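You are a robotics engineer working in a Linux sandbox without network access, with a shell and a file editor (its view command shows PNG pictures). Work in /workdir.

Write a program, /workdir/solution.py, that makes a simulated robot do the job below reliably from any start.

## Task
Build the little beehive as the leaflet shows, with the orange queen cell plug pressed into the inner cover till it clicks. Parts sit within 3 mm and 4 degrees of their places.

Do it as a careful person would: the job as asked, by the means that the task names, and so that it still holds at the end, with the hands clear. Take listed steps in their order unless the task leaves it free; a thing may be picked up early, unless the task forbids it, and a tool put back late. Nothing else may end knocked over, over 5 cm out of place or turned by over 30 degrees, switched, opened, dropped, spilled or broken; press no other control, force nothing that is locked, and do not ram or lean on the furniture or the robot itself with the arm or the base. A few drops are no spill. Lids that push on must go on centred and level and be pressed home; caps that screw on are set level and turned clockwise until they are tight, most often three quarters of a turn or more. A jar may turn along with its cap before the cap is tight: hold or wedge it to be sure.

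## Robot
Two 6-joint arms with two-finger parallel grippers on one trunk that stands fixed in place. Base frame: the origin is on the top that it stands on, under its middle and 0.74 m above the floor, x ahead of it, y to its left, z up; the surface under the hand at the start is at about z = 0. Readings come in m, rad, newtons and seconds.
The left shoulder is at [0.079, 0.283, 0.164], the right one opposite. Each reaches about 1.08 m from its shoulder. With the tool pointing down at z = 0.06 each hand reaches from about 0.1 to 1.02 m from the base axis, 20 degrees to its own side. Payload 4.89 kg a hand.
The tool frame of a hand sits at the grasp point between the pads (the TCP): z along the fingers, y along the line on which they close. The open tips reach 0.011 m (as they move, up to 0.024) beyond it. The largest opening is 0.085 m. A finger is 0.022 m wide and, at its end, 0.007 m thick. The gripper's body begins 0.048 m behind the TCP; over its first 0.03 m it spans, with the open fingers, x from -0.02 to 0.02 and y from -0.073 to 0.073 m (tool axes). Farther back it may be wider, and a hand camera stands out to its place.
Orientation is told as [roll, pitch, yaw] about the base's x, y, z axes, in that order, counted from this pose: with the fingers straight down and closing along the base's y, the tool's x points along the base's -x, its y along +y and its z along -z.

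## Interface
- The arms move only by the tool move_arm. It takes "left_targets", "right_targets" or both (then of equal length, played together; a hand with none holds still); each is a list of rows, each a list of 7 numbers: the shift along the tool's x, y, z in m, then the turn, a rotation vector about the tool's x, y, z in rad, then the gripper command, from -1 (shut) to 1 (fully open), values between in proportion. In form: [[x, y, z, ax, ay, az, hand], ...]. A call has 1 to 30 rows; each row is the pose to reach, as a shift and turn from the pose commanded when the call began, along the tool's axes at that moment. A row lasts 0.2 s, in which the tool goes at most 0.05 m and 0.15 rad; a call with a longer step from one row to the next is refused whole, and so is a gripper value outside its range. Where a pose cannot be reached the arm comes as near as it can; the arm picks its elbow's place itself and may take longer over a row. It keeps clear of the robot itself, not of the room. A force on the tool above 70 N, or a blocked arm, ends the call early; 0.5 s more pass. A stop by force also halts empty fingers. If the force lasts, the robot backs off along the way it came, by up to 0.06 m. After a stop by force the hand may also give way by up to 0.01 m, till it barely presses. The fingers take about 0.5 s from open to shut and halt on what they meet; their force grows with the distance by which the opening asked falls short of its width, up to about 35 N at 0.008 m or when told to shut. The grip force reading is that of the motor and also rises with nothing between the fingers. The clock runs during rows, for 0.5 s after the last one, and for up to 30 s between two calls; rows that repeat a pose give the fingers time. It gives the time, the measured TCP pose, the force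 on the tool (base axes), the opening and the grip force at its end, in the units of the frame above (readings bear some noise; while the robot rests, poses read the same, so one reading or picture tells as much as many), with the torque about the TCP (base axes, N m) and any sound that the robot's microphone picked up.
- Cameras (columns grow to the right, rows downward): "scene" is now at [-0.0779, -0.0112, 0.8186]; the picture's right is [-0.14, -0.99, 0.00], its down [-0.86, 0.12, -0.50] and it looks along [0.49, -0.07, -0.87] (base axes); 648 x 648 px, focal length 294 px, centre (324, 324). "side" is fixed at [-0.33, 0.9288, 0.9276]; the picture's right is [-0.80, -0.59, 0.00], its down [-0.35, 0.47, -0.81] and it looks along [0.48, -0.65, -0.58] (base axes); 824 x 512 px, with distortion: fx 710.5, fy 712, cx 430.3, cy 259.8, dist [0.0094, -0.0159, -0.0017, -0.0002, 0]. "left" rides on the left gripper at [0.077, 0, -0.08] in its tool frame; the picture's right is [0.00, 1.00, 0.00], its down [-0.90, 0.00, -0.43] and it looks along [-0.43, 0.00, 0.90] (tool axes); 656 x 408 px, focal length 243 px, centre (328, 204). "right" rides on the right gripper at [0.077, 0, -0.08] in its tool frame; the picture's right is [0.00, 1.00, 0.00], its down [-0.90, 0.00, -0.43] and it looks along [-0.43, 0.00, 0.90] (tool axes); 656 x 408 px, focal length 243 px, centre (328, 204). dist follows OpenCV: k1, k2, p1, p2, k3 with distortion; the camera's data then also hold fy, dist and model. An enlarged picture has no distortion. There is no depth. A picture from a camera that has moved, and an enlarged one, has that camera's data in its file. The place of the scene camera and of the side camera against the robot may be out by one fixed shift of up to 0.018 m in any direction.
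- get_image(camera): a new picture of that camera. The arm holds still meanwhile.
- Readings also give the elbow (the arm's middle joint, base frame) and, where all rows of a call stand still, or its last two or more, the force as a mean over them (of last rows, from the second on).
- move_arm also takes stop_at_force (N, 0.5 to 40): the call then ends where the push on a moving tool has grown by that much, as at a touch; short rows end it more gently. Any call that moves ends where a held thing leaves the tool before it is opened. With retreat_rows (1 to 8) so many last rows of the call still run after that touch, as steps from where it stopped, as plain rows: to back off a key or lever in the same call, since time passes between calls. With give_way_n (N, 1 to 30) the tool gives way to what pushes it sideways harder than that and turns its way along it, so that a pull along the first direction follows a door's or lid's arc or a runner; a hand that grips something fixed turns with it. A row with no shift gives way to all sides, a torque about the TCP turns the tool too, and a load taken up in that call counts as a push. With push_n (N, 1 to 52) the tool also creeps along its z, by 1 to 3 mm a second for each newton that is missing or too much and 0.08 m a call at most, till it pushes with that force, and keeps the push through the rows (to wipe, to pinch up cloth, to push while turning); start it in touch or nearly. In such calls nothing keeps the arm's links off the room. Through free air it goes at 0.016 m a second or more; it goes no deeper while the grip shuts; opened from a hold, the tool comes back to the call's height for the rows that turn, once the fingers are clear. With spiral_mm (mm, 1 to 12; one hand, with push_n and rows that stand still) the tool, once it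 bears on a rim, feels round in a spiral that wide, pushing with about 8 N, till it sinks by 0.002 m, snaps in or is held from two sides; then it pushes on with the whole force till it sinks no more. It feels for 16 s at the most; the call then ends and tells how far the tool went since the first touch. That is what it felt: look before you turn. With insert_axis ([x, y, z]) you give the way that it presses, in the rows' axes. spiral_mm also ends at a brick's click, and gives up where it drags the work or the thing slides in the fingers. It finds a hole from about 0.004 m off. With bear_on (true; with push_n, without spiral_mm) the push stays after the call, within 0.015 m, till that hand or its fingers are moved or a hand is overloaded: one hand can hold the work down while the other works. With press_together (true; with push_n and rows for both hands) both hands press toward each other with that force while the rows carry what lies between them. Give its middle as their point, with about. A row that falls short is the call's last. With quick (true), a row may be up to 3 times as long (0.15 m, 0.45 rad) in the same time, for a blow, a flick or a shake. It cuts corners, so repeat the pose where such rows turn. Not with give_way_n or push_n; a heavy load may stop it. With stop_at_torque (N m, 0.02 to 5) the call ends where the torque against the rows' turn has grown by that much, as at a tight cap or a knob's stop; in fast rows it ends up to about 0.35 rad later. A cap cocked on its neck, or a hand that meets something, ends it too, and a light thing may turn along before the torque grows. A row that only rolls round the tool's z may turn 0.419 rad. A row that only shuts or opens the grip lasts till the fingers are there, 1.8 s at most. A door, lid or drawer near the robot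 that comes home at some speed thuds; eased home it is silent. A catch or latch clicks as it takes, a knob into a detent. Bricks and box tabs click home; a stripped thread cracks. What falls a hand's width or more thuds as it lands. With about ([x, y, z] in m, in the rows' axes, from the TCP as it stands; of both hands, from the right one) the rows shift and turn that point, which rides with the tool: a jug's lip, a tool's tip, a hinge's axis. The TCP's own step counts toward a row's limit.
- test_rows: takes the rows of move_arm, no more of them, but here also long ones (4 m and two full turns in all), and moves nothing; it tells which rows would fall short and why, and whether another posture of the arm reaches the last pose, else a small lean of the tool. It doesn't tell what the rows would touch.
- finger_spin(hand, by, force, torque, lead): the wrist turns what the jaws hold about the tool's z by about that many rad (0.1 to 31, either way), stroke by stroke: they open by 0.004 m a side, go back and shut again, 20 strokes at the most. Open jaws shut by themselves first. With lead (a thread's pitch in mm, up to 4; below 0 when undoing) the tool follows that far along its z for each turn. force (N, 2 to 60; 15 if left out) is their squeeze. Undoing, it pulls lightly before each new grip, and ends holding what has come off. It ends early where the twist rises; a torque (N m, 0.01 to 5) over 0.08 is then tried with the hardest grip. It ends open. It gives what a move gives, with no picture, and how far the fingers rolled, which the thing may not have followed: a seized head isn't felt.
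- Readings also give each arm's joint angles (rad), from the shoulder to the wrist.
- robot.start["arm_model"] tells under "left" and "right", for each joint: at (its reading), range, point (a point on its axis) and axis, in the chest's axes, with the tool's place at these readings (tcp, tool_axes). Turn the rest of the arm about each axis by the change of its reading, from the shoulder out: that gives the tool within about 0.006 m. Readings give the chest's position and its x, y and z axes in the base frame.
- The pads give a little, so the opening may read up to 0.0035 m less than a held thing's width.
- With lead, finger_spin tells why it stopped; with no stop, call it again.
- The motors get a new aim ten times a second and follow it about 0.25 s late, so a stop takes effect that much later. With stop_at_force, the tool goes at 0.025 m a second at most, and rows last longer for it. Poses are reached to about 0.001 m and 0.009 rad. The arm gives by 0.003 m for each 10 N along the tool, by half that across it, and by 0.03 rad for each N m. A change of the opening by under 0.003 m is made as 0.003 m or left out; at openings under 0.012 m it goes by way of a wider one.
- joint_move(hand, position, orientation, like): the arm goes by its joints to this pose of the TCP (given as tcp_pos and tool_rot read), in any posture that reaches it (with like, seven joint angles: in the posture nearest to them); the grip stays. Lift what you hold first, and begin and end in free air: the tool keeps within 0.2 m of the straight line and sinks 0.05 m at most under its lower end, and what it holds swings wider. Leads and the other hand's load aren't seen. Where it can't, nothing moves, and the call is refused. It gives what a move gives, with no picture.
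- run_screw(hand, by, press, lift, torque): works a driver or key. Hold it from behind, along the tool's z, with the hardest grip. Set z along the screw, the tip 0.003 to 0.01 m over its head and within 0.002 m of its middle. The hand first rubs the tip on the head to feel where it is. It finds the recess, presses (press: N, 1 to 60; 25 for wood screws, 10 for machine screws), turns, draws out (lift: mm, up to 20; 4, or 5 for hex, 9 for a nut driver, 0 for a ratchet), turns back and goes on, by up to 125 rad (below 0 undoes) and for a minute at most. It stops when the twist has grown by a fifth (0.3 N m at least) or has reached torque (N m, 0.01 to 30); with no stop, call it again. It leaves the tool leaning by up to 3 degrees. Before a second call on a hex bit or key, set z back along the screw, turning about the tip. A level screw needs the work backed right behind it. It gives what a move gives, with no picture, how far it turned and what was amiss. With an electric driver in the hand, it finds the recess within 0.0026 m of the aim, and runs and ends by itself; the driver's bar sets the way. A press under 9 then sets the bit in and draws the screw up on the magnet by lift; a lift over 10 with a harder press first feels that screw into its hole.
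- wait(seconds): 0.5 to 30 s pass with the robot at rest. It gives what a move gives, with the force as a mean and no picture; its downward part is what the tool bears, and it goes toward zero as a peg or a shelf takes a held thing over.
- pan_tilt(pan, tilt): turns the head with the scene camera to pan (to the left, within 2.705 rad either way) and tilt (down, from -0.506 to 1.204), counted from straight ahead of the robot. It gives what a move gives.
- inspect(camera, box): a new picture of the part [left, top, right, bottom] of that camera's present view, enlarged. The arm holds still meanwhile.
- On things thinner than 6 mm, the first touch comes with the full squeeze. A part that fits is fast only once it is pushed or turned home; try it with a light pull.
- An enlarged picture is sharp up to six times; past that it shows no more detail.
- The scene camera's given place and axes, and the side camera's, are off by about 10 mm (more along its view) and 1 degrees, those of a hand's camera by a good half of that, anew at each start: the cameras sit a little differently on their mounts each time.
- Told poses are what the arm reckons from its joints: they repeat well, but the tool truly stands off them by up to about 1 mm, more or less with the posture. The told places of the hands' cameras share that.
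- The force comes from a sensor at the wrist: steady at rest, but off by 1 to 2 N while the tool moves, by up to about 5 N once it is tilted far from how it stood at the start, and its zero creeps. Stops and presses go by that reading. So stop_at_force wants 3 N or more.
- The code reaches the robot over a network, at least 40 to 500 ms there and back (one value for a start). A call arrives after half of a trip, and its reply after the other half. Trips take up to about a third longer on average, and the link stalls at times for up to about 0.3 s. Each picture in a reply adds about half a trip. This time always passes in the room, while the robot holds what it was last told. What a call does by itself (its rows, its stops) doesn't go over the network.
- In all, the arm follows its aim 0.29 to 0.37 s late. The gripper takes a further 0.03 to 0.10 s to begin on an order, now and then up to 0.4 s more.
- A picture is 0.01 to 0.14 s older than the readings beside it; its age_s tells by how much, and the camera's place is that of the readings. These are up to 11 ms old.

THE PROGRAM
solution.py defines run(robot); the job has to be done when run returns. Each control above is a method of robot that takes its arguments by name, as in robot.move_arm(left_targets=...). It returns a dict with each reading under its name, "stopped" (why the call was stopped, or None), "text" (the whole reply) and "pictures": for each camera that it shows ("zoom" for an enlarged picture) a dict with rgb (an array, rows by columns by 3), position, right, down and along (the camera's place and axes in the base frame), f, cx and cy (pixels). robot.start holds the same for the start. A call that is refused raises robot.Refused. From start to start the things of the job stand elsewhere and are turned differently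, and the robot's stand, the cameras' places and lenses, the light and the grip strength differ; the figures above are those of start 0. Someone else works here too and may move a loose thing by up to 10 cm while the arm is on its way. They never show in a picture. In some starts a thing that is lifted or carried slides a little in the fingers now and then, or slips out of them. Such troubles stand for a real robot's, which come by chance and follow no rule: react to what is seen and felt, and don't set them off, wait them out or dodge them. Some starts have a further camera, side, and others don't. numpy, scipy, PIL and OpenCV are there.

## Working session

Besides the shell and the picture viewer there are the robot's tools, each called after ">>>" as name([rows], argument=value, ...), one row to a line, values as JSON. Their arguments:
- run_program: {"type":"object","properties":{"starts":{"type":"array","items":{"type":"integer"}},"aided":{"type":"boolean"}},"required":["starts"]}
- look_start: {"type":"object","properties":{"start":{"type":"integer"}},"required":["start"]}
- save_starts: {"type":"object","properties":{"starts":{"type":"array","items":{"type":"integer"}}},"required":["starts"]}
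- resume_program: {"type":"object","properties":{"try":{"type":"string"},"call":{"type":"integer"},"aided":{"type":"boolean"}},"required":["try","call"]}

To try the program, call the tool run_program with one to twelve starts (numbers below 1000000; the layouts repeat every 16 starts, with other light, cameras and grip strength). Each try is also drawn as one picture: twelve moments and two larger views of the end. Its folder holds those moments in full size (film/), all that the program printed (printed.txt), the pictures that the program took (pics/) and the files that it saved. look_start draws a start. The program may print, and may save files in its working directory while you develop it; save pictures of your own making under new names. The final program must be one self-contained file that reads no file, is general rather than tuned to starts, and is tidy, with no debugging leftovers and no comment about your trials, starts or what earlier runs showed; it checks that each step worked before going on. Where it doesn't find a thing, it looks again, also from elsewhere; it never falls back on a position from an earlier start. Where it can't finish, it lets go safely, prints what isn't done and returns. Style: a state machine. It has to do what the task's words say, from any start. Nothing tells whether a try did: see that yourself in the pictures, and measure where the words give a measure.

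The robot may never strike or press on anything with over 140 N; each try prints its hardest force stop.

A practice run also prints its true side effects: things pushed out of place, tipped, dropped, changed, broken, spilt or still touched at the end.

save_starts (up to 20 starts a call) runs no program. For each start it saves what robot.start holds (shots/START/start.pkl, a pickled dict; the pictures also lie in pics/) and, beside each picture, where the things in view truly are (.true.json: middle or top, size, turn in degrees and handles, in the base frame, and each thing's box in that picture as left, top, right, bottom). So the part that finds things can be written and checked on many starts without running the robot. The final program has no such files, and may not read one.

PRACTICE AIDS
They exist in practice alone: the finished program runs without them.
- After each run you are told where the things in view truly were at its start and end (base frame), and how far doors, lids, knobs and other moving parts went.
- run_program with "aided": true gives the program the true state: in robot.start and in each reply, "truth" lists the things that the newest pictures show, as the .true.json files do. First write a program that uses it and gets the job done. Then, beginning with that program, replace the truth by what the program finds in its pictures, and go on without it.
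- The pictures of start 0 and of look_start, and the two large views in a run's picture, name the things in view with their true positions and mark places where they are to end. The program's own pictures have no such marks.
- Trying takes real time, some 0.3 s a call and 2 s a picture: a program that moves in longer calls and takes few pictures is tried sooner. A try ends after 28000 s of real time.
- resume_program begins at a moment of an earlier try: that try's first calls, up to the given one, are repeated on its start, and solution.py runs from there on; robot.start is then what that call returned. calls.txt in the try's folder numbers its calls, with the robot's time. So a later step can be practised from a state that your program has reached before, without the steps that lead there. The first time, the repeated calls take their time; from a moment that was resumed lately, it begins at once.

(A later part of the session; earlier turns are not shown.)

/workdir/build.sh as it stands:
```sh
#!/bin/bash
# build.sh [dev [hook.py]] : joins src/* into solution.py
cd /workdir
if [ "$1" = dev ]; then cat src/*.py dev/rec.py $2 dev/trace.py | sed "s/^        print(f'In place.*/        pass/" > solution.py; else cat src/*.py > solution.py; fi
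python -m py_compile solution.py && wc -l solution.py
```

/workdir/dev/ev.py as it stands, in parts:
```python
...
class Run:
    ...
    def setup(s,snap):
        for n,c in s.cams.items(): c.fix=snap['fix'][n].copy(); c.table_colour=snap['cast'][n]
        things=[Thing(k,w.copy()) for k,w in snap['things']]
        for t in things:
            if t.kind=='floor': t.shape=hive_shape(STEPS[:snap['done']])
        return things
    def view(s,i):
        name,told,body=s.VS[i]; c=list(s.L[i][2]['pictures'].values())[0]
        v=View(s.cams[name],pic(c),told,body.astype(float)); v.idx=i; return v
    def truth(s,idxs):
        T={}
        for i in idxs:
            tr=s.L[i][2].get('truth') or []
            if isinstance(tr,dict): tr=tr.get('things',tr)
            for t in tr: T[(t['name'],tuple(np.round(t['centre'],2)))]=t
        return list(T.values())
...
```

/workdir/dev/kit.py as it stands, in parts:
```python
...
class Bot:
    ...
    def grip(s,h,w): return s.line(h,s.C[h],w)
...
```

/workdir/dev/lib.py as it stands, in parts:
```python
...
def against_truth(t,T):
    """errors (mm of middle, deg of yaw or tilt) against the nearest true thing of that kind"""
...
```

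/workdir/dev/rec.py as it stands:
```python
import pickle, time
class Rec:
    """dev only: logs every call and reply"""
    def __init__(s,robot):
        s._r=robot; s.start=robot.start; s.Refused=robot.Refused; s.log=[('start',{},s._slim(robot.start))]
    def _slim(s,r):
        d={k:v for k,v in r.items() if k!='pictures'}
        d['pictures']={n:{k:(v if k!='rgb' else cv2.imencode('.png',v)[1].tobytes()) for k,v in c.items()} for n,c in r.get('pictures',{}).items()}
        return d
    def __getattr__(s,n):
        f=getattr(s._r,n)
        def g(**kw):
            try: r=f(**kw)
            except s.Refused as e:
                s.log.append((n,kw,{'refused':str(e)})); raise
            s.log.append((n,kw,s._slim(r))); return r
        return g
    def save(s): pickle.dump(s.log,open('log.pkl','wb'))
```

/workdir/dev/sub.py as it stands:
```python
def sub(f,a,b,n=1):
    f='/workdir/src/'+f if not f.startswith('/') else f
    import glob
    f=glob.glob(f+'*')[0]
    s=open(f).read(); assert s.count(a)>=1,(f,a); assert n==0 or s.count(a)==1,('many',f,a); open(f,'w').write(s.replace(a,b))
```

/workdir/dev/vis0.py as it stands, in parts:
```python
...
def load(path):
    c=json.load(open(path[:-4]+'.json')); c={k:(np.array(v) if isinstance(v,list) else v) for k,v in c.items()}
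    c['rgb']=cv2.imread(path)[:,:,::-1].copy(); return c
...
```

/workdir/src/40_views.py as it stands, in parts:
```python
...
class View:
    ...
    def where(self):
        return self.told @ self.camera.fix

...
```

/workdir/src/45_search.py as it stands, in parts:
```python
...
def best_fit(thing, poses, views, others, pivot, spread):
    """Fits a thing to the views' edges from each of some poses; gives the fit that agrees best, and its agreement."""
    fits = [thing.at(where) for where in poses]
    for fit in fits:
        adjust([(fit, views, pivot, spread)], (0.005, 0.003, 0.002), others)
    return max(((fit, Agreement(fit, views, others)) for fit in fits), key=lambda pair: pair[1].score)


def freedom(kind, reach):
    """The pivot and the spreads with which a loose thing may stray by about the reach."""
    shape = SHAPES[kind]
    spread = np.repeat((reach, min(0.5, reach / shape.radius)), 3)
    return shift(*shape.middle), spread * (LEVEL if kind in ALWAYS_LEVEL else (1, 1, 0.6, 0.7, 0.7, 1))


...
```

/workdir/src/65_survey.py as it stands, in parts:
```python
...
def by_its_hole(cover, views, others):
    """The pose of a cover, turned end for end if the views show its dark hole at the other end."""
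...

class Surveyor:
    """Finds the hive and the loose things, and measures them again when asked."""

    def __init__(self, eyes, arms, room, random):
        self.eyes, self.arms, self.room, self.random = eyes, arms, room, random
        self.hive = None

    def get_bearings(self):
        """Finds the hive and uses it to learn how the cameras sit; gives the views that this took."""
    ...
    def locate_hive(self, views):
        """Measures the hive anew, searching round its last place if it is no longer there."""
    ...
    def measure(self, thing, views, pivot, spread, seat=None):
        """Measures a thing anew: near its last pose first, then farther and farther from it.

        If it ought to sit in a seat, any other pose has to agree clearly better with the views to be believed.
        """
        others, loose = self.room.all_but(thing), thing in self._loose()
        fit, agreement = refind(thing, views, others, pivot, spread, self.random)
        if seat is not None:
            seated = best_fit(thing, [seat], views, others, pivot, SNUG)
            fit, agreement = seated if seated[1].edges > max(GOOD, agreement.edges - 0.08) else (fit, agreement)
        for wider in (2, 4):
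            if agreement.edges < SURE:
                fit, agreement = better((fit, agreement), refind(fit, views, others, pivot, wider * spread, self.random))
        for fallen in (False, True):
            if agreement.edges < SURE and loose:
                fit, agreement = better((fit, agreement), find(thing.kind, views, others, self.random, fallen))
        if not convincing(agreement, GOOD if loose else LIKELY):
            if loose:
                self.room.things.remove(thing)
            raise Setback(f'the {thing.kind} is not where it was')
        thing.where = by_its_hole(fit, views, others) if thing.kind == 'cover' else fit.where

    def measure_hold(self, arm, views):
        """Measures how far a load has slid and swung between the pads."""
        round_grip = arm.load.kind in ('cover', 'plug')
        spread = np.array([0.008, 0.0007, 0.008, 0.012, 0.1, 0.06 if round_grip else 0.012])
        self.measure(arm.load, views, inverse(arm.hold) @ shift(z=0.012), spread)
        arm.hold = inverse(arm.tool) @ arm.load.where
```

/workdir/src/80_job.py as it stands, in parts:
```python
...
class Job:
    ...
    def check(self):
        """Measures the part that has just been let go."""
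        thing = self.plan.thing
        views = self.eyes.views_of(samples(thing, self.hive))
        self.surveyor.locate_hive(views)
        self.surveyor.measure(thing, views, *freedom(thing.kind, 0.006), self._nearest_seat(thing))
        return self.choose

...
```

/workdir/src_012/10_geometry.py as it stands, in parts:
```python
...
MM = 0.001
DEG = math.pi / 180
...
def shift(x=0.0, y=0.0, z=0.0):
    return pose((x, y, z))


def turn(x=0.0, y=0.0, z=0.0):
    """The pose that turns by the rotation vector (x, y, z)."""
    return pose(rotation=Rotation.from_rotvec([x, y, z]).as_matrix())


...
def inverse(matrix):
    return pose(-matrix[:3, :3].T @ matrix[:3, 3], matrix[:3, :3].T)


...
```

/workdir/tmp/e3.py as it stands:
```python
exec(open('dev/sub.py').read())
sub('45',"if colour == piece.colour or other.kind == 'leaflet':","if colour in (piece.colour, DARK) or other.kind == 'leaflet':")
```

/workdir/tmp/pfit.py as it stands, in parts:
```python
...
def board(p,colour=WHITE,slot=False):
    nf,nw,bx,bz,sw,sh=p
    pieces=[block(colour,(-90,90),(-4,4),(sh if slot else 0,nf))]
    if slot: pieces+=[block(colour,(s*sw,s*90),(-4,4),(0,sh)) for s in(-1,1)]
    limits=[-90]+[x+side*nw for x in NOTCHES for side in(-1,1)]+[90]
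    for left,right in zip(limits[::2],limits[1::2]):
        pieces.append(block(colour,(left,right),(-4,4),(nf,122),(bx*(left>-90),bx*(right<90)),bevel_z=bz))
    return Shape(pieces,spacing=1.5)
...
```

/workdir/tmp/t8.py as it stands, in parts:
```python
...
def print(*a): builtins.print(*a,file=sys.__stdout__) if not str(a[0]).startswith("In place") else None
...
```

```bash
cd /workdir; OMP_NUM_THREADS=1 python dev/ev.py runs/024_start173 tr 0; OMP_NUM_THREADS=1 python dev/ev.py runs/024_start173 all 0 | head -60; cat dev/evshow.py
```

```text
[1] recover:1(2.1s) choose:10(3.3s)<side board left cost 10.0 flaw 6.5 w 8> reach:10 grasp:15 lift:19 carry:20 offer:20 take_over:28<side board right cost 1.1 flaw 0.0 w 8> reach:28 grasp:34 carry:40 align:44 lower:49 release:51 check:53
[2] choose:57 choose:57<side board left cost 1.4 flaw 0.9 w 8> reach:57(2.4s) choose:62<side board left cost 8.7 flaw 0.4 w 8> reach:62 grasp:67<!! the fingers did not close on the right blue side board> recover:73(3.8s) choose:82<side board left cost 1.6 flaw 0.9 w 8> reach:82 grasp:89 lift:93 carry:94 align:96 carry:100 offer:100(2.0s) take_over:107<side board right cost 1.6 flaw 1.0 w 8> reach:107 grasp:113 carry:119 align:121 lower:126 align:132 lower:137 align:143(2.8s)<!! the hive is not where it was> recover:147(2.1s)<!! the hive is not where it was> recover:157(2.0s)<!! the hive is not where it was> recover:164(2.0s)<!! the hive is not where it was> recover:171(2.1s)<!! the hive is not where it was> recover:178(2.1s)<!! the hive is not where it was> recover:185(2.0s)<!! the hive is not where it was> give_up:192
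0 9 hive sslr  [-0.46 -0.02  0.03  0.5   0.  ]
1 9 stock sslr cpu 1.2 15
     leaflet None e0.71 c0.67 s1.37
     roof [-0.39 -0.04 -0.69  0.52  0.44] e0.94 c0.96 s3.71
     feeder [ 0.17 -0.49 -0.44  0.37  0.2 ] e0.82 c0.86 s3.71
     cover [-0.44  0.09  0.54 -0.59  0.45] e0.86 c0.97 s3.36
     frame [ 0.31  0.04  0.55 -0.62  0.54] e0.71 c0.77 s4.18
     frame [-0.87  1.22  0.31 -0.51  0.41] e0.81 c0.90 s2.91
     frame [ 0.5   0.73 -0.18 -0.54  0.33] e0.69 c0.74 s3.10
     plug [0.03 0.74 1.48 0.   2.7 ] e0.85 c0.93 s2.23
     side board [ -0.56   2.01  -0.91   0.   -49.09] e0.90 c0.91 s2.07
     entrance board [-0.44 -0.46 -0.23 -0.44  0.7 ] e0.87 c0.95 s3.01
     side board [  -0.81   -0.18    0.52    0.   -111.34] e0.94 c0.98 s2.21
     cell block None e0.86 c0.06 s5.69
2 14 side board slr  err [  -0.02    0.2    -0.78    0.   -111.37] was [  -0.8   -0.2    0.5    0.  -111.3] e0.91 c0.98 s2.95
3 27 side board slr  err [  -0.58    1.     -0.83    0.   -119.88] was [   0.4    7.6   -3.8    0.  -111.2] e0.91 c0.96 s2.93
4 33 side board slr  err [  -0.46    0.83   -0.94    0.   -119.83] was [  -0.5    1.    -0.8    0.  -119.9] e0.96 c0.97 s3.89
5 47 side board slr  err [  -0.48    0.46   -0.      0.   -179.64] was [  -0.3    0.3   -0.7    0.  -179.8] e0.95 c0.97 s3.42
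6 47 hive slr  [-0.92  0.09  0.03  0.43  0.  ]
7 56 hive slr  [-0.8   0.17  0.03  0.43  0.  ]
8 56 side board slr  err [   0.63   -0.5    -0.11    0.   -179.91] was [   0.3   -0.6    0.2    0.  -179.7] e0.98 c0.97 s1.41
9 61 side board lr  err [ -0.69  -2.24  -0.42   0.   -71.69] was [ 37.4  22.    2.1   0.  -56.1] e0.91 c0.93 s1.85
10 66 side board slr  err [ -0.58  -1.3   -0.9    0.   -71.82] was [ -0.7  -2.2  -0.4   0.  -71.7] e0.85 c0.82 s2.41
11 81 hive sslr  [-0.83  0.16  0.03  0.45  0.  ]
12 81 stock sslr cpu 2.9 14
     leaflet None e0.71 c0.68 s1.44
     roof [-1.56 -0.03  0.59  0.54  0.23] e0.89 c0.95 s3.59
     feeder [-0.56 -0.16  1.81  0.24  0.58] e0.79 c0.84 s3.63
     cover [ 0.33  0.48 -0.33 -0.57  0.42] e0.88 c0.98 s3.10
     frame [-0.69 -0.06 -0.57 -0.55  0.01] e0.73 c0.79 s4.14
     frame [-1.37  1.4  -1.   -0.58  1.14] e0.85 c0.88 s2.85
     frame [-0.4   0.41 -1.27 -0.46  0.19] e0.69 c0.78 s3.10
     plug [-0.62  0.14  1.96  0.    2.78] e0.78 c0.93 s2.08
     cell block None e0.82 c0.04 s6.67
     side board [ -0.34  -1.72  -2.54   0.   -71.93] e0.85 c0.92 s2.64
     entrance board [ 0.01  0.25 -1.22 -0.18 -0.78] e0.90 c0.96 s3.15
13 88 side board slr  err [ -0.14  -1.69  -1.71   0.   -71.74] was [ -0.3  -1.7  -2.5   0.  -71.9] e0.92 c0.94 s2.94
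14 99 side board slr  err [  0.76  -0.63  -1.63   0.   -89.73] was [ -2.5  -0.1  -1.    0.  -89.9] e0.78 c0.96 s2.63
15 99 hive slr  [-0.57  0.06  0.03  0.41  0.  ]
16 106 side board slr  err [ -0.23  -2.38  -3.34   0.   -68.28] was [ -0.1  -1.5  -2.4   0.  -68.3] e0.75 c0.93 s2.53
17 112 side board slr  err [ -0.31  -1.8   -2.44   0.   -68.31] was [ -0.2  -2.4  -2.3   0.  -68.3] e0.82 c0.95 s3.38
18 124 side board slr  err [  1.54  -0.37  -0.66   0.   -89.82] was [  2.2  -0.4   0.3   0.  -90.6] e0.82 c0.95 s2.85
19 124 hive slr  [-0.87  0.1   0.03  0.41  0.  ]
20 130 side board slr  err [ -1.6    0.12   0.94   0.   -88.8 ] was [  1.8  -0.4  -0.4   0.  -89.7] e0.81 c0.96 s2.85
21 130 hive slr  [-0.56  0.36  0.03  0.28  0.  ]
22 135 side board slr  err [ -1.78   0.02   0.37   0.   -88.4 ] was [ -1.8  -0.1   0.5   0.  -88.7] e0.82 c0.96 s2.86
23 135 hive slr  [-0.87  0.08  0.03  0.42  0.  ]
24 141 side board slr  err [ -1.48   0.67   1.9    0.   -90.77] was [ -2.    0.8   1.    0.  -90.9] e0.81 c0.95 s2.63
25 141 hive slr  [-0.47 -0.09 -1.97 -0.55 -1.  ]
26 146 side board slr  err [ -1.71   0.18   0.76   0.   -89.3 ] was [ -1.    0.5   1.8   0.  -90. ] e0.78 c0.94 s2.85
27 146 hive slr FAILED [  2.53  14.91 -36.97  -0.55 -11.  ]
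28 156 hive ssl FAILED [  53.53  295.91  -52.97 -178.55  -14.  ]
29 163 hive ssl FAILED [  53.53  295.91  -52.97 -178.55  -14.  ]
30 170 hive ssl FAILED [  53.53  295.91  -52.97 -178.55  -14.  ]
31 177 hive ssl FAILED [  53.53  295.91  -52.97 -178.55  -14.  ]
32 184 hive ssl FAILED [  53.53  295.91  -52.97 -178.55  -14.  ]
33 191 hive ssl FAILED [  53.53  295.91  -52.97 -178.55  -14.  ]
# evshow.py run_dir event_index [half-size mm] [scale]: crops of an event's views round its thing, with and without the fitted edges
exec(open('/workdir/dev/ev.py').read().split("if __name__")[0])
def crops(r,j,half=0.04,size=330,which='after',k=None):
    e=r.EV[j]; A=r.setup(e['before' if e.get('failed') else which]); t=A[e['k'] if k is None else k]; ims=[[],[]]
    for i in e['views'][-4:]:
        v=r.view(i); px,loc=v.project(t.middle); h=half*v.focal/loc[2]; sc=size/(2*h)
        M=np.array([[sc,0,-(px[0]-h)*sc],[0,sc,-(px[1]-h)*sc]])
        im=cv2.warpAffine(v.rgb,M,(size,size),flags=cv2.INTER_CUBIC); ims[0].append(im[:,:,::-1].copy())
        for o in A:
            if np.linalg.norm(o.middle-t.middle)>0.25 or o.kind in RACKS: continue
            E=Edges(v,o.shape,o.where,[x for x in A if x is not o],0.002,3000)
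            for u in E.pixels@M[:,:2].T+M[:,2]: cv2.circle(im,(int(round(u[0]*16)),int(round(u[1]*16))),12,(0,255,0) if o is t else (0,200,255),-1,cv2.LINE_AA,4)
        ims[1].append(im[:,:,::-1])
    return ims
if __name__=='__main__':
    r=Run(sys.argv[1]); half=float(sys.argv[3])*MM if len(sys.argv)>3 else 0.04
    ims=crops(r,int(sys.argv[2]),half,int(sys.argv[4]) if len(sys.argv)>4 else 330); mosaic(ims[0]+ims[1],len(ims[0]))
```

View /workdir/runs/024_start173/film.png

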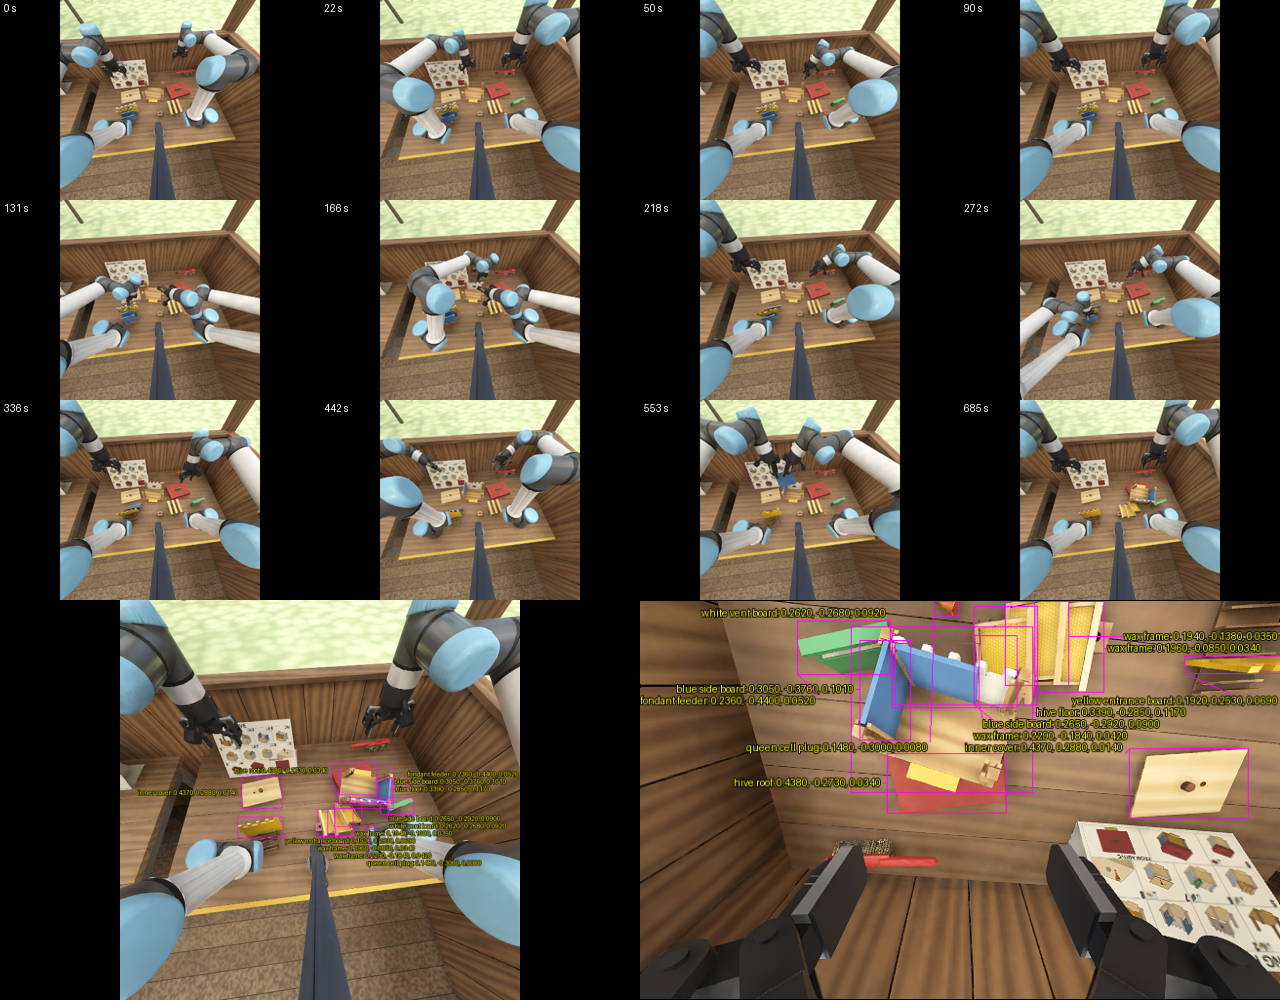

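```bash
cd /workdir; cat > tmp/q12.py <<'EOF'
exec(open('/workdir/dev/ev.py').read().split("if __name__")[0])
for p in sys.argv[1:]:
    r=Run('runs/'+p); out=[]
    for j,e in enumerate(r.EV):
        if e['name']!='measure' or e.get('failed'): continue
        if e['after']['things'][e['k']][0]!='side board': continue
        A=r.setup(e['after']); t=A[e['k']]; V=[r.view(i) for i in e['views']]; O=[o for o in A if o is not t]
        er=against_truth(t,r.truth(e['views']))
        if er is None: continue
        x=min([x for x in r.truth(e['views']) if x['name']=='blue side board'],key=lambda x:np.linalg.norm(np.array(x['centre'])-t.middle))
        tilt=math.acos(np.clip(t.where[2,2],-1,1))/DEG; tilt2=math.acos(np.clip(t.where[2,0],-1,1))/DEG
        d=lambda a:min(abs(a-x['tilt']),abs(180-a-x['tilt']))
        ok='ok ' if d(tilt)<d(tilt2)-3 else 'BAD' if d(tilt2)<d(tilt)-3 else ' ? '
        pivot,spread=freedom('side board',0.003)
        F=[best_fit(t,[w],V,O,pivot,spread) for w in (t.where,t.where@pivot@turn(y=math.pi/2)@inverse(pivot))]
        out.append('%s%+.2f'%(ok,F[0][1].edges-F[1][1].edges))
    print(p,' '.join(out),flush=True)
EOF
OMP_NUM_THREADS=1 python tmp/q12.py 024_start173 022_start167 023_start169 025_start174 026_start175 019_start165 021_start170 & OMP_NUM_THREADS=1 python tmp/q12.py $(cd runs; ls -d 018_*) > tmp/o2.txt; wait; cat tmp/o2.txt
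```

```text
024_start173 ok +0.05 ok +0.04 ok +0.08 ok +0.12 ok +0.08 BAD-0.05 BAD-0.07 BAD-0.06 BAD-0.16 BAD-0.16 BAD-0.14 BAD-0.11 BAD-0.13 BAD-0.10 BAD-0.14 BAD-0.11
022_start167  ? +0.21  ? +0.19  ? +0.18  ? +0.19  ? +0.25  ? +0.16 ok +0.20 ok +0.14 ok +0.11 ok +0.05
023_start169 ok +0.18 ok +0.20 ok +0.07
025_start174 ok +0.15 ok +0.14 ok +0.03 ok +0.01 ok +0.11 ok -0.01
026_start175  ? +0.13 ok +0.15 ok +0.16 ok +0.14 ok +0.08 ok +0.03 ok +0.14 ok +0.10
019_start165  ? +0.24 ok +0.18 ok +0.11 ok +0.11 ok +0.03
021_start170  ? +0.13 ok +0.16 ok +0.13 ok +0.18 ok +0.09
018_start164 ok +0.06 ok +0.06 ok +0.09 ok +0.05 BAD-0.05 BAD-0.12 BAD-0.10
018_start165 ok +0.07 ok +0.08 ok +0.03 ok +0.08 BAD-0.03
018_start166 ok +0.11 ok +0.10 ok +0.11 ok +0.09
018_start167 ok +0.07 ok +0.10 ok +0.05 ok +0.12 ok +0.11
018_start168 ok +0.09 ok +0.06 ok +0.01 ok +0.10 ok +0.11 ok +0.08  ? -0.19
018_start169 ok +0.09 ok +0.13 ok +0.01 ok +0.10
018_start170 ok +0.07 ok +0.20 ok +0.05 ok +0.02 ok +0.15 ok +0.17
018_start171 ok +0.08 ok +0.08 ok +0.06 ok +0.06
018_start172 ok +0.07 ok +0.07 ok +0.07 ok +0.09
018_start173 ok +0.04 ok +0.07 ok +0.08 BAD-0.05
018_start174 ok +0.05 ok +0.06
018_start175 ok +0.07 ok +0.08 ok +0.06 ok +0.12
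```

```bash
cd /workdir; cat > tmp/q13.py <<'EOF'
exec(open('/workdir/dev/ev.py').read().split("if __name__")[0])
r=Run('runs/'+sys.argv[1]); h=sys.argv[2]
for i in range(int(sys.argv[3]),int(sys.argv[4])):
    n,kw,x=r.L[i]
    if h+'_tcp_pos' in x: print(i,n,{k:(len(v) if 'targets' in k else v) for k,v in kw.items()},np.array(x[h+'_tcp_pos'])/MM,np.array(x[h+'_contact_force']),np.array(x[h+'_ft_torque']),x[h+'_width'],x.get('stopped'),x.get('heard'))
EOF
OMP_NUM_THREADS=1 python tmp/q13.py 024_start173 right 119 152
```

```text
119 move_arm {'left_targets': 11} [329.1  54.1 436.5] [ 0.8  0.2 -0.4] [0.04 0.14 0.09] 0.008 None None
120 move_arm {'right_targets': 14} [423.1 -85.7 284.4] [ 2.  -0.4  1.6] [0.08 0.15 0.05] 0.008 None None
121 wait {'seconds': 0.5} [423.  -85.6 284.6] [ 2.  -0.8  1.7] [0.12 0.13 0.01] 0.008 None None
125 move_arm {'right_targets': 1} [423.4 -83.8 284.3] [ 2.1 -0.1  2.4] [0.05 0.07 0.08] 0.008 None None
126 move_arm {'right_targets': 30, 'stop_at_force': 6} [422.4 -84.5 247. ] [1.8 0.2 3. ] [0.06 0.15 0.09] 0.008 stopped in row 13 (right hand): the force on the tool changed by as much as was asked; the commanded pose now lies on the row's line, as far along as the tool got None
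127 wait {'seconds': 0.5} [422.4 -84.5 247. ] [1.5 0.1 2.5] [0.06 0.14 0.09] 0.008 None None
131 move_arm {'right_targets': 4} [422.2 -84.6 283.6] [ 1.9 -0.6  1.7] [0.1  0.11 0.01] 0.008 None None
132 wait {'seconds': 0.5} [422.1 -84.6 283.6] [ 1.8 -0.5  1.6] [0.1  0.12 0.02] 0.008 None None
136 move_arm {'right_targets': 1} [427.4 -84.1 283.5] [ 1.8 -0.7  1.5] [0.1  0.12 0.02] 0.008 None None
137 move_arm {'right_targets': 30, 'stop_at_force': 8} [427.1 -84.9 229.6] [2.8 0.2 1.8] [ 0.21  0.07 -0.02] 0.008 stopped in row 18 (right hand): the force on the tool changed by as much as was asked; the commanded pose now lies on the row's line, as far along as the tool got None
138 wait {'seconds': 0.5} [427.1 -85.1 230. ] [2.7 0.1 1.4] [0.15 0.04 0.04] 0.008 None None
142 move_arm {'right_targets': 6} [427.9 -85.6 282.9] [ 2.5 -1.   1.7] [-0.34  0.18 -0.02] 0.008 None None
143 wait {'seconds': 0.5} [427.9 -85.5 282.8] [ 2.7 -1.   1.4] [-0.34  0.23 -0.02] 0.008 None None
147 move_arm {'left_targets': 12} [428.  -85.5 282.8] [ 2.8 -0.7  1.5] [-0.35  0.21  0.01] 0.008 None None
148 move_arm {'left_targets': 2} [427.9 -85.5 282.9] [ 1.9 -0.4  1.4] [-0.32  0.2   0.11] 0.008 None None
149 move_arm {'right_targets': 12} [ 400.6 -175.4  379. ] [1.3 0.8 0.3] [0.4  0.08 0.08] 0.008 None None
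150 move_arm {'right_targets': 12} [ 351.5 -250.2  451.1] [-0.3  0.8 -5.9] [ 0.32 -0.29  0.02] 0.008 None None
151 move_arm {'right_targets': 3} [ 344.5 -256.1  455.2] [ 0.2  0.5 -6.3] [ 0.3  -0.22  0.01] 0.008 None None
```

```bash
cd /workdir; cat > tmp/e4.py <<'EOF'
exec(open('dev/sub.py').read())
sub('65',"""class Surveyor:""","""def by_its_width(board, views, others, pivot, spread):
    \"\"\"The pose of a side board, which is nearly square, turned on its side if the views agree better with that.\"\"\"
    quarter = shift(*board.shape.middle) @ turn(y=math.pi / 2) @ shift(*-board.shape.middle)
    before = best_fit(board, [board.where], views, others, pivot, spread)[1]
    turned, after = best_fit(board, [board.where @ quarter], views, others, inverse(quarter) @ pivot, spread)
    return turned.where if after.edges > before.edges + 0.025 else board.where


class Surveyor:""")
sub('65',"""        thing.where = by_its_hole(fit, views, others) if thing.kind == 'cover' else fit.where
""","""        thing.where = by_its_hole(fit, views, others) if thing.kind == 'cover' else fit.where
        if thing.kind == 'side board' and seat is None:
            thing.where = by_its_width(fit, views, others, pivot, spread)
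""")
sub('65',"""        arm.hold = inverse(arm.tool) @ arm.load.where
""","""        arm.hold = inverse(arm.tool) @ arm.load.where
        arm.grip = arm.grip._replace(tool=inverse(arm.hold))
""")
sub('80',"""        self.surveyor.locate_hive(views)
        arm.grip = arm.grip._replace(tool=inverse(arm.hold))
""","""        self.surveyor.locate_hive(views)
""")
EOF
python tmp/e4.py; ./build.sh dev tmp/hook_resume.py
```

```text
2253 solution.py
```

>>> resume_program(try="018_start173", call=172, aided=true)

```text
start 173: the program ran to its end; ended at 752 s after 218 calls; force stops 0; side effects: hive side was dropped, not set down; hive side was dropped, not set down; picture: runs/027_start173/film.png
truly, at the start (base frame, m): hive floor middle [0.42, 0.015, 0.068], turned -101.0 degrees; blue side board middle [0.138, 0.259, 0.069], turned -77.0 degrees; blue side board middle [0.18, 0.269, 0.069], turned -77.0 degrees; yellow entrance board middle [0.221, 0.279, 0.069], turned -77.0 degrees; white vent board middle [0.259, 0.287, 0.069], turned -77.0 degrees; wax frame middle [0.201, -0.131, 0.058], turned -83.0 degrees; wax frame middle [0.206, -0.177, 0.058], turned -83.0 degrees; wax frame middle [0.212, -0.223, 0.058], turned -83.0 degrees; fondant feeder middle [0.247, -0.437, 0.05], turned -166.0 degrees; inner cover middle [0.438, 0.288, 0.014], turned -81.0 degrees; hive roof middle [0.438, -0.272, 0.034], turned -78.0 degrees; hand brush middle [0.69, -0.42, 0.039], turned -82.0 degrees; beehive leaflet middle [0.656, 0.279, 0.133], turned -90.0 degrees; board rack middle [0.194, 0.272, 0.013], turned -77.0 degrees
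truly, at the end (base frame, m): hive floor middle [0.42, 0.015, 0.068], turned -101.0 degrees; blue side board middle [0.299, 0.199, 0.008], turned -85.0 degrees; blue side board middle [0.452, 0.108, 0.075], turned 170.0 degrees; yellow entrance board middle [0.164, 0.251, 0.069], turned -80.0 degrees; white vent board middle [0.5, 0.001, 0.075], turned -101.0 degrees; wax frame middle [0.201, -0.131, 0.058], turned -83.0 degrees; wax frame middle [0.206, -0.177, 0.058], turned -83.0 degrees; wax frame middle [0.212, -0.223, 0.058], turned -83.0 degrees; fondant feeder middle [0.247, -0.437, 0.05], turned -166.0 degrees; inner cover middle [0.437, 0.288, 0.014], turned -80.0 degrees; hive roof middle [0.438, -0.272, 0.034], turned -78.0 degrees; queen cell plug middle [0.15, -0.301, 0.008], turned -110.0 degrees
Setback: the side board has slipped out of the left hand
Setback: the fingers met something on their way to the right blue side board
Setback: the fingers met something on their way to the right blue side board
Setback: the fingers met something on their way to the right blue side board
Setback: the fingers met something on their way to the right blue side board
Setback: the fingers met something on their way to the right blue side board
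Setback: the fingers met something on their way to the right blue side board
Setback: the fingers met something on their way to the right blue side board
Setback: the fingers met something on their way to the right blue side board
Not done: right blue side board, yellow entrance board, first wax frame, second wax frame, third wax frame, fondant feeder, inner cover, queen cell plug, roof
calls 214 cpu 47
```

>>> resume_program(try="018_start168", call=287, aided=true)

```text
start 168: the program ran to its end; ended at 535 s after 56 calls; force stops 0; side effects: none; picture: runs/028_start168/film.png
truly, at the start (base frame, m): hive floor middle [0.421, -0.133, 0.068], turned -91.0 degrees; blue side board middle [0.136, 0.041, 0.069], turned -78.0 degrees; blue side board middle [0.179, 0.05, 0.069], turned -78.0 degrees; yellow entrance board middle [0.222, 0.059, 0.069], turned -78.0 degrees; white vent board middle [0.265, 0.068, 0.069], turned -78.0 degrees; wax frame middle [0.292, -0.389, 0.058], turned -112.0 degrees; wax frame middle [0.276, -0.432, 0.058], turned -112.0 degrees; wax frame middle [0.259, -0.474, 0.058], turned -112.0 degrees; fondant feeder middle [0.127, -0.563, 0.05], turned -106.0 degrees; inner cover middle [0.436, 0.157, 0.014], turned -93.0 degrees; hive roof middle [0.522, -0.402, 0.034], turned 8.0 degrees; queen cell plug middle [0.288, -0.294, 0.008], turned 103.0 degrees; hand brush middle [0.74, -0.57, 0.039], turned -82.0 degrees; beehive leaflet middle [0.713, 0.114, 0.133], turned -89.0 degrees; board rack middle [0.201, 0.054, 0.013], turned -78.0 degrees
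truly, at the end (base frame, m): hive floor middle [0.421, -0.133, 0.068], turned -91.0 degrees; blue side board middle [0.435, -0.231, 0.075], turned 179.0 degrees; blue side board middle [0.438, -0.036, 0.075], turned -1.0 degrees; yellow entrance board middle [0.224, 0.059, 0.069], turned -78.0 degrees; white vent board middle [0.504, -0.135, 0.075], turned -91.0 degrees; wax frame middle [0.292, -0.389, 0.058], turned -112.0 degrees; wax frame middle [0.276, -0.432, 0.058], turned -112.0 degrees; wax frame middle [0.259, -0.474, 0.058], turned -112.0 degrees; fondant feeder middle [0.127, -0.563, 0.05], turned -106.0 degrees; inner cover middle [0.436, 0.157, 0.014], turned -93.0 degrees; hive roof middle [0.522, -0.402, 0.034], turned 8.0 degrees; queen cell plug middle [0.288, -0.294, 0.008], turned 103.0 degrees; cell block middle [0.224, -0.181, 0.017], turned -90.0 degrees; frame rack middle [0.276, -0.432, 0.011], turned -112.0 degrees; board rack middle [0.203, 0.054, 0.013], turned -78.0 degrees
calls 52 cpu 16
```

>>> resume_program(try="015_start147", call=142, aided=true)

```text
start 147: the program ran to its end; ended at 390 s after 74 calls; force stops 1, the hardest at 86 N; side effects: none; picture: runs/029_start147/film.png
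truly, at the start (base frame, m): hive floor middle [0.425, -0.006, 0.068], turned -90.0 degrees; blue side board middle [0.175, 0.299, 0.069], turned -108.0 degrees; blue side board middle [0.216, 0.286, 0.069], turned -108.0 degrees; yellow entrance board middle [0.258, 0.272, 0.069], turned -108.0 degrees; white vent board middle [0.3, 0.258, 0.069], turned -108.0 degrees; wax frame middle [0.239, -0.201, 0.058], turned -110.0 degrees; wax frame middle [0.223, -0.245, 0.058], turned -110.0 degrees; wax frame middle [0.207, -0.288, 0.058], turned -110.0 degrees; fondant feeder middle [0.401, -0.334, 0.05], turned 20.0 degrees; inner cover middle [0.464, 0.293, 0.014], turned 73.0 degrees; hive roof middle [0.586, -0.287, 0.034], turned -89.0 degrees; queen cell plug middle [0.251, 0.038, 0.008], turned -68.0 degrees; beehive leaflet middle [0.702, 0.285, 0.133], turned -89.0 degrees; board rack middle [0.237, 0.279, 0.013], turned -108.0 degrees; cell block middle [0.226, -0.03, 0.017], turned -90.0 degrees
truly, at the end (base frame, m): hive floor middle [0.333, 0.03, 0.068], turned -103.0 degrees; blue side board middle [0.159, 0.318, 0.069], turned -113.0 degrees; blue side board middle [0.192, 0.303, 0.069], turned -113.0 degrees; yellow entrance board middle [0.24, 0.282, 0.069], turned -113.0 degrees; white vent board middle [0.412, 0.011, 0.075], turned -103.0 degrees; wax frame middle [0.239, -0.201, 0.058], turned -110.0 degrees; wax frame middle [0.223, -0.245, 0.058], turned -110.0 degrees; wax frame middle [0.207, -0.288, 0.058], turned -110.0 degrees; fondant feeder middle [0.401, -0.334, 0.05], turned 20.0 degrees; inner cover middle [0.464, 0.293, 0.014], turned 73.0 degrees; hive roof middle [0.586, -0.287, 0.034], turned -89.0 degrees; queen cell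 plug middle [0.197, 0.004, 0.008], turned -84.0 degrees; cell block middle [0.21, -0.026, 0.017], turned -75.0 degrees; board rack middle [0.219, 0.291, 0.013], turned -113.0 degrees; frame rack middle [0.223, -0.245, 0.011], turned -110.0 degrees; beehive leaflet middle [0.702, 0.285, 0.133], turned -89.0 degrees
Setback: stopped in row 19 (left hand): the force on the tool passed its limit at 86 N (the readings are from after the stop); the commanded pose is now the measured one
calls 70 cpu 30
```

>>> resume_program(try="015_start146", call=468, aided=true)

```text
start 146: the program ran to its end; ended at 821 s after 82 calls; force stops 0; side effects: none; picture: runs/030_start146/film.png
truly, at the start (base frame, m): hive floor middle [0.389, 0.011, 0.068], turned -84.0 degrees; blue side board middle [0.213, 0.293, 0.069], turned -92.0 degrees; blue side board middle [0.257, 0.291, 0.069], turned -92.0 degrees; yellow entrance board middle [0.301, 0.289, 0.069], turned -92.0 degrees; white vent board middle [0.345, 0.287, 0.069], turned -92.0 degrees; wax frame middle [0.214, -0.199, 0.058], turned -96.0 degrees; wax frame middle [0.208, -0.244, 0.058], turned -96.0 degrees; wax frame middle [0.203, -0.29, 0.058], turned -96.0 degrees; fondant feeder middle [0.197, -0.42, 0.05], turned 167.0 degrees; inner cover middle [0.494, 0.328, 0.014], turned -97.0 degrees; hive roof middle [0.536, -0.285, 0.034], turned -109.0 degrees; queen cell plug middle [0.223, 0.108, 0.008], turned 127.0 degrees; beehive leaflet middle [0.701, 0.299, 0.133], turned -90.0 degrees; cell block middle [0.226, -0.03, 0.017], turned -90.0 degrees; hand brush middle [0.74, -0.42, 0.039], turned -82.0 degrees; frame rack middle [0.208, -0.244, 0.011], turned -96.0 degrees
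truly, at the end (base frame, m): hive floor middle [0.389, 0.012, 0.068], turned -84.0 degrees; blue side board middle [0.415, -0.083, 0.075], turned 6.0 degrees; blue side board middle [0.394, 0.11, 0.075], turned -174.0 degrees; yellow entrance board middle [0.337, 0.006, 0.075], turned 96.0 degrees; white vent board middle [0.47, 0.021, 0.075], turned 96.0 degrees; wax frame middle [0.398, 0.073, 0.076], turned -84.0 degrees; wax frame middle [0.402, 0.033, 0.076], turned -83.0 degrees; wax frame middle [0.407, -0.007, 0.076], turned 97.0 degrees; fondant feeder middle [0.398, -0.158, 0.015], turned -89.0 degrees; inner cover middle [0.494, 0.328, 0.014], turned -97.0 degrees; hive roof middle [0.537, -0.287, 0.034], turned -109.0 degrees; queen cell plug middle [0.223, 0.108, 0.008], turned 127.0 degrees
Setback: no hand can take the fondant feeder as it lies
Setback: no hand can take the fondant feeder as it lies
Setback: no hand can take the fondant feeder as it lies
Setback: no hand can take the fondant feeder as it lies
Setback: no hand can take the fondant feeder as it lies
Setback: no hand can take the fondant feeder as it lies
Setback: no hand can take the fondant feeder as it lies
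Setback: no hand can take the fondant feeder as it lies
Not done: fondant feeder, inner cover, queen cell plug, roof
calls 78 cpu 16
```

>>> resume_program(try="015_start141", call=457, aided=true)

```text
start 141: the program ran to its end; ended at 994 s after 114 calls; force stops 0; side effects: none; picture: runs/031_start141/film.png
truly, at the start (base frame, m): hive floor middle [0.42, 0.015, 0.068], turned -101.0 degrees; blue side board middle [0.138, 0.259, 0.069], turned -77.0 degrees; blue side board middle [0.181, 0.269, 0.069], turned -77.0 degrees; yellow entrance board middle [0.221, 0.279, 0.069], turned -77.0 degrees; white vent board middle [0.259, 0.287, 0.069], turned -77.0 degrees; wax frame middle [0.201, -0.131, 0.058], turned -83.0 degrees; wax frame middle [0.206, -0.177, 0.058], turned -83.0 degrees; wax frame middle [0.212, -0.223, 0.058], turned -83.0 degrees; fondant feeder middle [0.247, -0.437, 0.05], turned -166.0 degrees; inner cover middle [0.438, 0.288, 0.014], turned -81.0 degrees; hive roof middle [0.438, -0.272, 0.034], turned -78.0 degrees; queen cell plug middle [0.15, -0.301, 0.008], turned -110.0 degrees; board rack middle [0.194, 0.272, 0.013], turned -77.0 degrees; hand brush middle [0.69, -0.42, 0.039], turned -82.0 degrees; cell block middle [0.176, -0.03, 0.017], turned -90.0 degrees; beehive leaflet middle [0.656, 0.279, 0.133], turned -90.0 degrees
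truly, at the end (base frame, m): hive floor middle [0.42, 0.015, 0.068], turned -101.0 degrees; blue side board middle [0.452, 0.108, 0.075], turned -10.0 degrees; blue side board middle [0.416, -0.083, 0.075], turned -11.0 degrees; yellow entrance board middle [0.368, 0.024, 0.075], turned -101.0 degrees; white vent board middle [0.501, 0.0, 0.075], turned -101.0 degrees; wax frame middle [0.431, -0.007, 0.076], turned 79.0 degrees; wax frame middle [0.438, 0.031, 0.076], turned -101.0 degrees; wax frame middle [0.445, 0.071, 0.076], turned 79.0 degrees; fondant feeder middle [0.247, -0.437, 0.05], turned -166.0 degrees; inner cover middle [0.438, 0.288, 0.014], turned -81.0 degrees; hive roof middle [0.438, -0.272, 0.034], turned -78.0 degrees; queen cell plug middle [0.111, -0.339, 0.008], turned -84.0 degrees; cell block middle [0.176, -0.03, 0.017], turned -90.0 degrees; frame rack middle [0.206, -0.177, 0.011], turned -83.0 degrees; beehive leaflet middle [0.656, 0.279, 0.133], turned -90.0 degrees; board rack middle [0.195, 0.273, 0.013], turned -77.0 degrees
calls 110 cpu 27
```

```bash
cd /workdir; export OMP_NUM_THREADS=1; python dev/ev.py runs/029_start147 tr 0; python dev/ev.py runs/029_start147 ev 0; python tmp/q13.py 029_start147 left 10 45;  python dev/ev.py runs/027_start173 tr 0; python dev/ev.py runs/027_start173 ev 2 | head -20
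```

```text
[0] recover:1(2.5s) choose:11<vent board left cost 7.7 flaw 6.7 w 8> reach:11(3.9s)<!! stopped in row 19 (left hand): the force on the tool passed its limit at 86 N (the readings are from after the stop); the commanded pose is now the me> recover:14(12.0s) choose:24(2.3s)<vent board left cost 10.0 flaw 6.4 w 8> reach:24 grasp:31 lift:35 carry:36 offer:36 take_over:43<vent board right cost 1.1 flaw 0.3 w 8> reach:43 grasp:49 carry:55 align:58 lower:63 release:65 check:67
[1] choose:71
1 10 stock sslr cpu 1.6 16
3 23 stock sslr cpu 9.4 16
4 30 vent board slr  err [-0.2   0.36  0.43  0.   -0.11] was [-0.2  0.   0.6  0.   0. ] e0.95 c0.95 s3.45
5 42 vent board slr  err [-0.12  0.26 -0.29  0.    0.18] was [ 3.4 -4.9  1.1  0.  -2.9] e0.90 c0.92 s4.24
6 48 vent board slr  err [-0.29  0.16 -0.2   0.    0.07] was [-0.1  0.3 -0.3  0.   0.2] e0.90 c0.92 s3.50
7 61 vent board slr  err [ 0.26  0.64 -0.45 -0.43 -0.35] was [-0.1 -0.3  0.3 -0.4 -0.7] e0.91 c0.90 s4.08
10 70 vent board slr  err [ 0.72  0.6  -0.18 -0.1   0.04] was [ 0.8  0.7 -0.1 -0.1  0.1] e0.91 c0.67 s3.14
11 move_arm {'right_targets': 6} [315.6 262.4 349.7] [-0.1 -0.1  0.3] [ 0.02 -0.03  0.02] 0.0851 None None
12 move_arm {'left_targets': 20} [336.3  61.6 116.9] [3.  0.6 7.2] [-0.44  0.05 -0.16] 0.0396 stopped in row 19 (left hand): the force on the tool passed its limit at 86 N (the readings are from after the stop); the commanded pose is now the measured one None
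13 wait {'seconds': 0.5} [337.2  61.1 118.5] [2.7 0.1 8.6] [-0.52  0.06 -0.13] 0.0389 None None
14 move_arm {'left_targets': 17} [344.7 256.4 455.1] [ 0.3 -0.2 -0.1] [ 0.02  0.01 -0.01] 0.0851 None None
15 move_arm {'right_targets': 6} [344.9 256.3 455. ] [-0.2 -0.1 -0.2] [ 0.01 -0.04  0.  ] 0.0851 None None
16 wait {'seconds': 0.5} [344.9 256.2 455. ] [ 0.2  0.  -0.5] [-0.01  0.    0.  ] 0.0851 None None
19 move_arm {'left_targets': 5} [346.6 263.8 301.5] [-0.3 -0.1  0.9] [ 0.03 -0.11  0.03] 0.0848 None None
20 wait {'seconds': 0.5} [346.6 263.8 301.7] [-0.4  0.1  0.7] [-0.01 -0.11  0.02] 0.0848 None None
22 wait {'seconds': 0.5} [346.6 263.8 301.7] [0.1 0.1 0.9] [ 0.   -0.06  0.03] 0.0848 None None
24 move_arm {'right_targets': 12} [346.5 263.8 301.7] [-0.1  0.1  0.8] [ 0.01 -0.08  0.01] 0.0848 None None
25 move_arm {'left_targets': 12} [487.9 152.3 225.9] [-1.   0.5  3.1] [-0.15 -0.37 -0.01] 0.032 None None
26 move_arm {'left_targets': 7} [495.2 139.9  82.2] [-0.7  1.   3.5] [-0.23 -0.38  0.06] 0.032 None None
27 wait {'seconds': 0.5} [495.2 139.9  82.4] [-0.9  1.   3.2] [-0.22 -0.38  0.05] 0.032 None None
31 move_arm {'left_targets': 1} [495.2 139.9  82.4] [-0.9  1.   3.3] [-0.21 -0.39  0.04] 0.032 None None
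32 move_arm {'left_targets': 3} [473.5 152.9  57.3] [-0.3  1.3  2.8] [-0.22 -0.29  0.09] 0.032 None None
33 move_arm {'left_targets': 9, 'stop_at_force': 6} [452.3 164.2  33.4] [-0.7  0.6  3.3] [-0.17 -0.37  0.03] 0.032 None None
34 move_arm {'left_targets': 2} [452.7 164.2  34.5] [-0.3  0.8  5.9] [0.03 0.   0.  ] 0.0175 None None
35 move_arm {'left_targets': 10} [449.7 165.2 193.1] [-0.9  1.1  1.7] [-0.15 -0.42 -0.04] 0.0079 None None
36 move_arm {'right_targets': 12} [449.8 165.2 193.1] [-0.8  0.9  1.7] [-0.15 -0.35 -0.01] 0.0079 None None
37 move_arm {'left_targets': 18} [273.8 126.6 524.6] [ 0.4  0.8 -2.7] [-0.2   0.03 -0.01] 0.0079 None None
38 move_arm {'right_targets': 9} [274.  126.5 524.5] [ 0.4  0.7 -2.7] [-0.18  0.02 -0.01] 0.0079 None None
39 wait {'seconds': 0.5} [274.  126.6 524.6] [ 0.3  0.6 -2.6] [-0.15  0.01  0.  ] 0.0079 None None
43 move_arm {'right_targets': 13} [274.  126.6 524.6] [ 0.2  0.8 -2.5] [-0.17  0.    0.01] 0.0079 None None
44 move_arm {'right_targets': 5} [274.  126.6 524.6] [ 0.   0.5 -2.8] [-0.15 -0.02  0.01] 0.0079 None None

[1] recover:1(2.1s) choose:10(3.2s)<side board left cost 10.1 flaw 6.5 w 8> reach:10 grasp:15 lift:19<!! the side board has slipped out of the left hand> recover:20(6.3s) choose:29<side board left cost 1.4 flaw 0.9 w 8> reach:29 choose:34<side board left cost 1.9 flaw 1.0 w 8> reach:34 grasp:40 lift:44 carry:45 align:47 lower:52 release:54 check:56
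[2] choose:60 choose:60<side board left cost 15.6 flaw 7.6 w 8> reach:60 grasp:67<!! the fingers met something on their way to the right blue side board> recover:71(2.2s) choose:82<side board left cost 15.5 flaw 7.6 w 8> reach:82 grasp:88<!! the fingers met something on their way to the right blue side board> recover:92(2.0s) choose:101<side board left cost 18.5 flaw 7.6 w 8> reach:101 grasp:106<!! the fingers met something on their way to the right blue side board> recover:110(2.1s) choose:119<side board left cost 17.1 flaw 7.6 w 8> reach:119 grasp:127<!! the fingers met something on their way to the right blue side board> recover:131(2.0s) choose:142<side board left cost 18.0 flaw 7.6 w 8> reach:142 grasp:148<!! the fingers met something on their way to the right blue side board> recover:152(2.3s) choose:161<side board left cost 19.3 flaw 7.6 w 8> reach:161 grasp:169<!! the fingers met something on their way to the right blue side board> recover:173(2.6s) choose:185<side board left cost 20.2 flaw 7.6 w 8> reach:185 grasp:190<!! the fingers met something on their way to the right blue side board> recover:194(2.1s) choose:203<side board left cost 20.9 flaw 7.6 w 8> reach:203 grasp:209<!! the fingers met something on their way to the right blue side board> give_up:213
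11 66 side board slr  err [ 0.06 -0.72  0.4   0.   -7.82] was [-0.9 -0.6  1.3  0.  -7.9] e0.97 c0.98 s2.62
13 81 stock sslr cpu 1.2 14
14 87 side board slr  err [-0.06 -0.57  0.49  0.   -7.89] was [-0.  -0.8  1.   0.  -7.8] e0.97 c0.96 s2.46
16 100 stock sslr cpu 1.1 14
17 105 side board lr  err [-0.31 -0.58  0.81  0.   -8.14] was [-0.1 -0.3  0.3  0.  -7.8] e0.94 c0.96 s2.30
19 118 stock sslr cpu 1.1 14
20 126 side board slr  err [-0.01 -0.3   0.11  0.   -7.97] was [-0.6 -0.6  1.4  0.  -8. ] e0.98 c0.98 s2.78
22 141 stock sslr cpu 1.1 14
23 147 side board slr  err [-0.01 -0.49  0.53  0.   -7.87] was [ 0.1 -0.5  0.6  0.  -8. ] e0.97 c0.96 s2.74
25 160 stock sslr cpu 1.2 14
26 168 side board slr  err [-0.   -0.93  0.5   0.   -7.87] was [-0.6 -0.4  1.3  0.  -7.9] e0.97 c0.97 s2.49
28 184 stock sslr cpu 1.5 14
29 189 side board lr  err [-0.15 -0.65  0.83  0.   -8.11] was [-0.1 -0.3  0.6  0.  -7.9] e0.94 c0.96 s2.30
31 202 stock sslr cpu 1.1 14
32 208 side board slr  err [-0.   -0.52  0.42  0.   -7.87] was [-0.2 -0.4  0.8  0.  -7.8] e0.97 c0.96 s2.74
```

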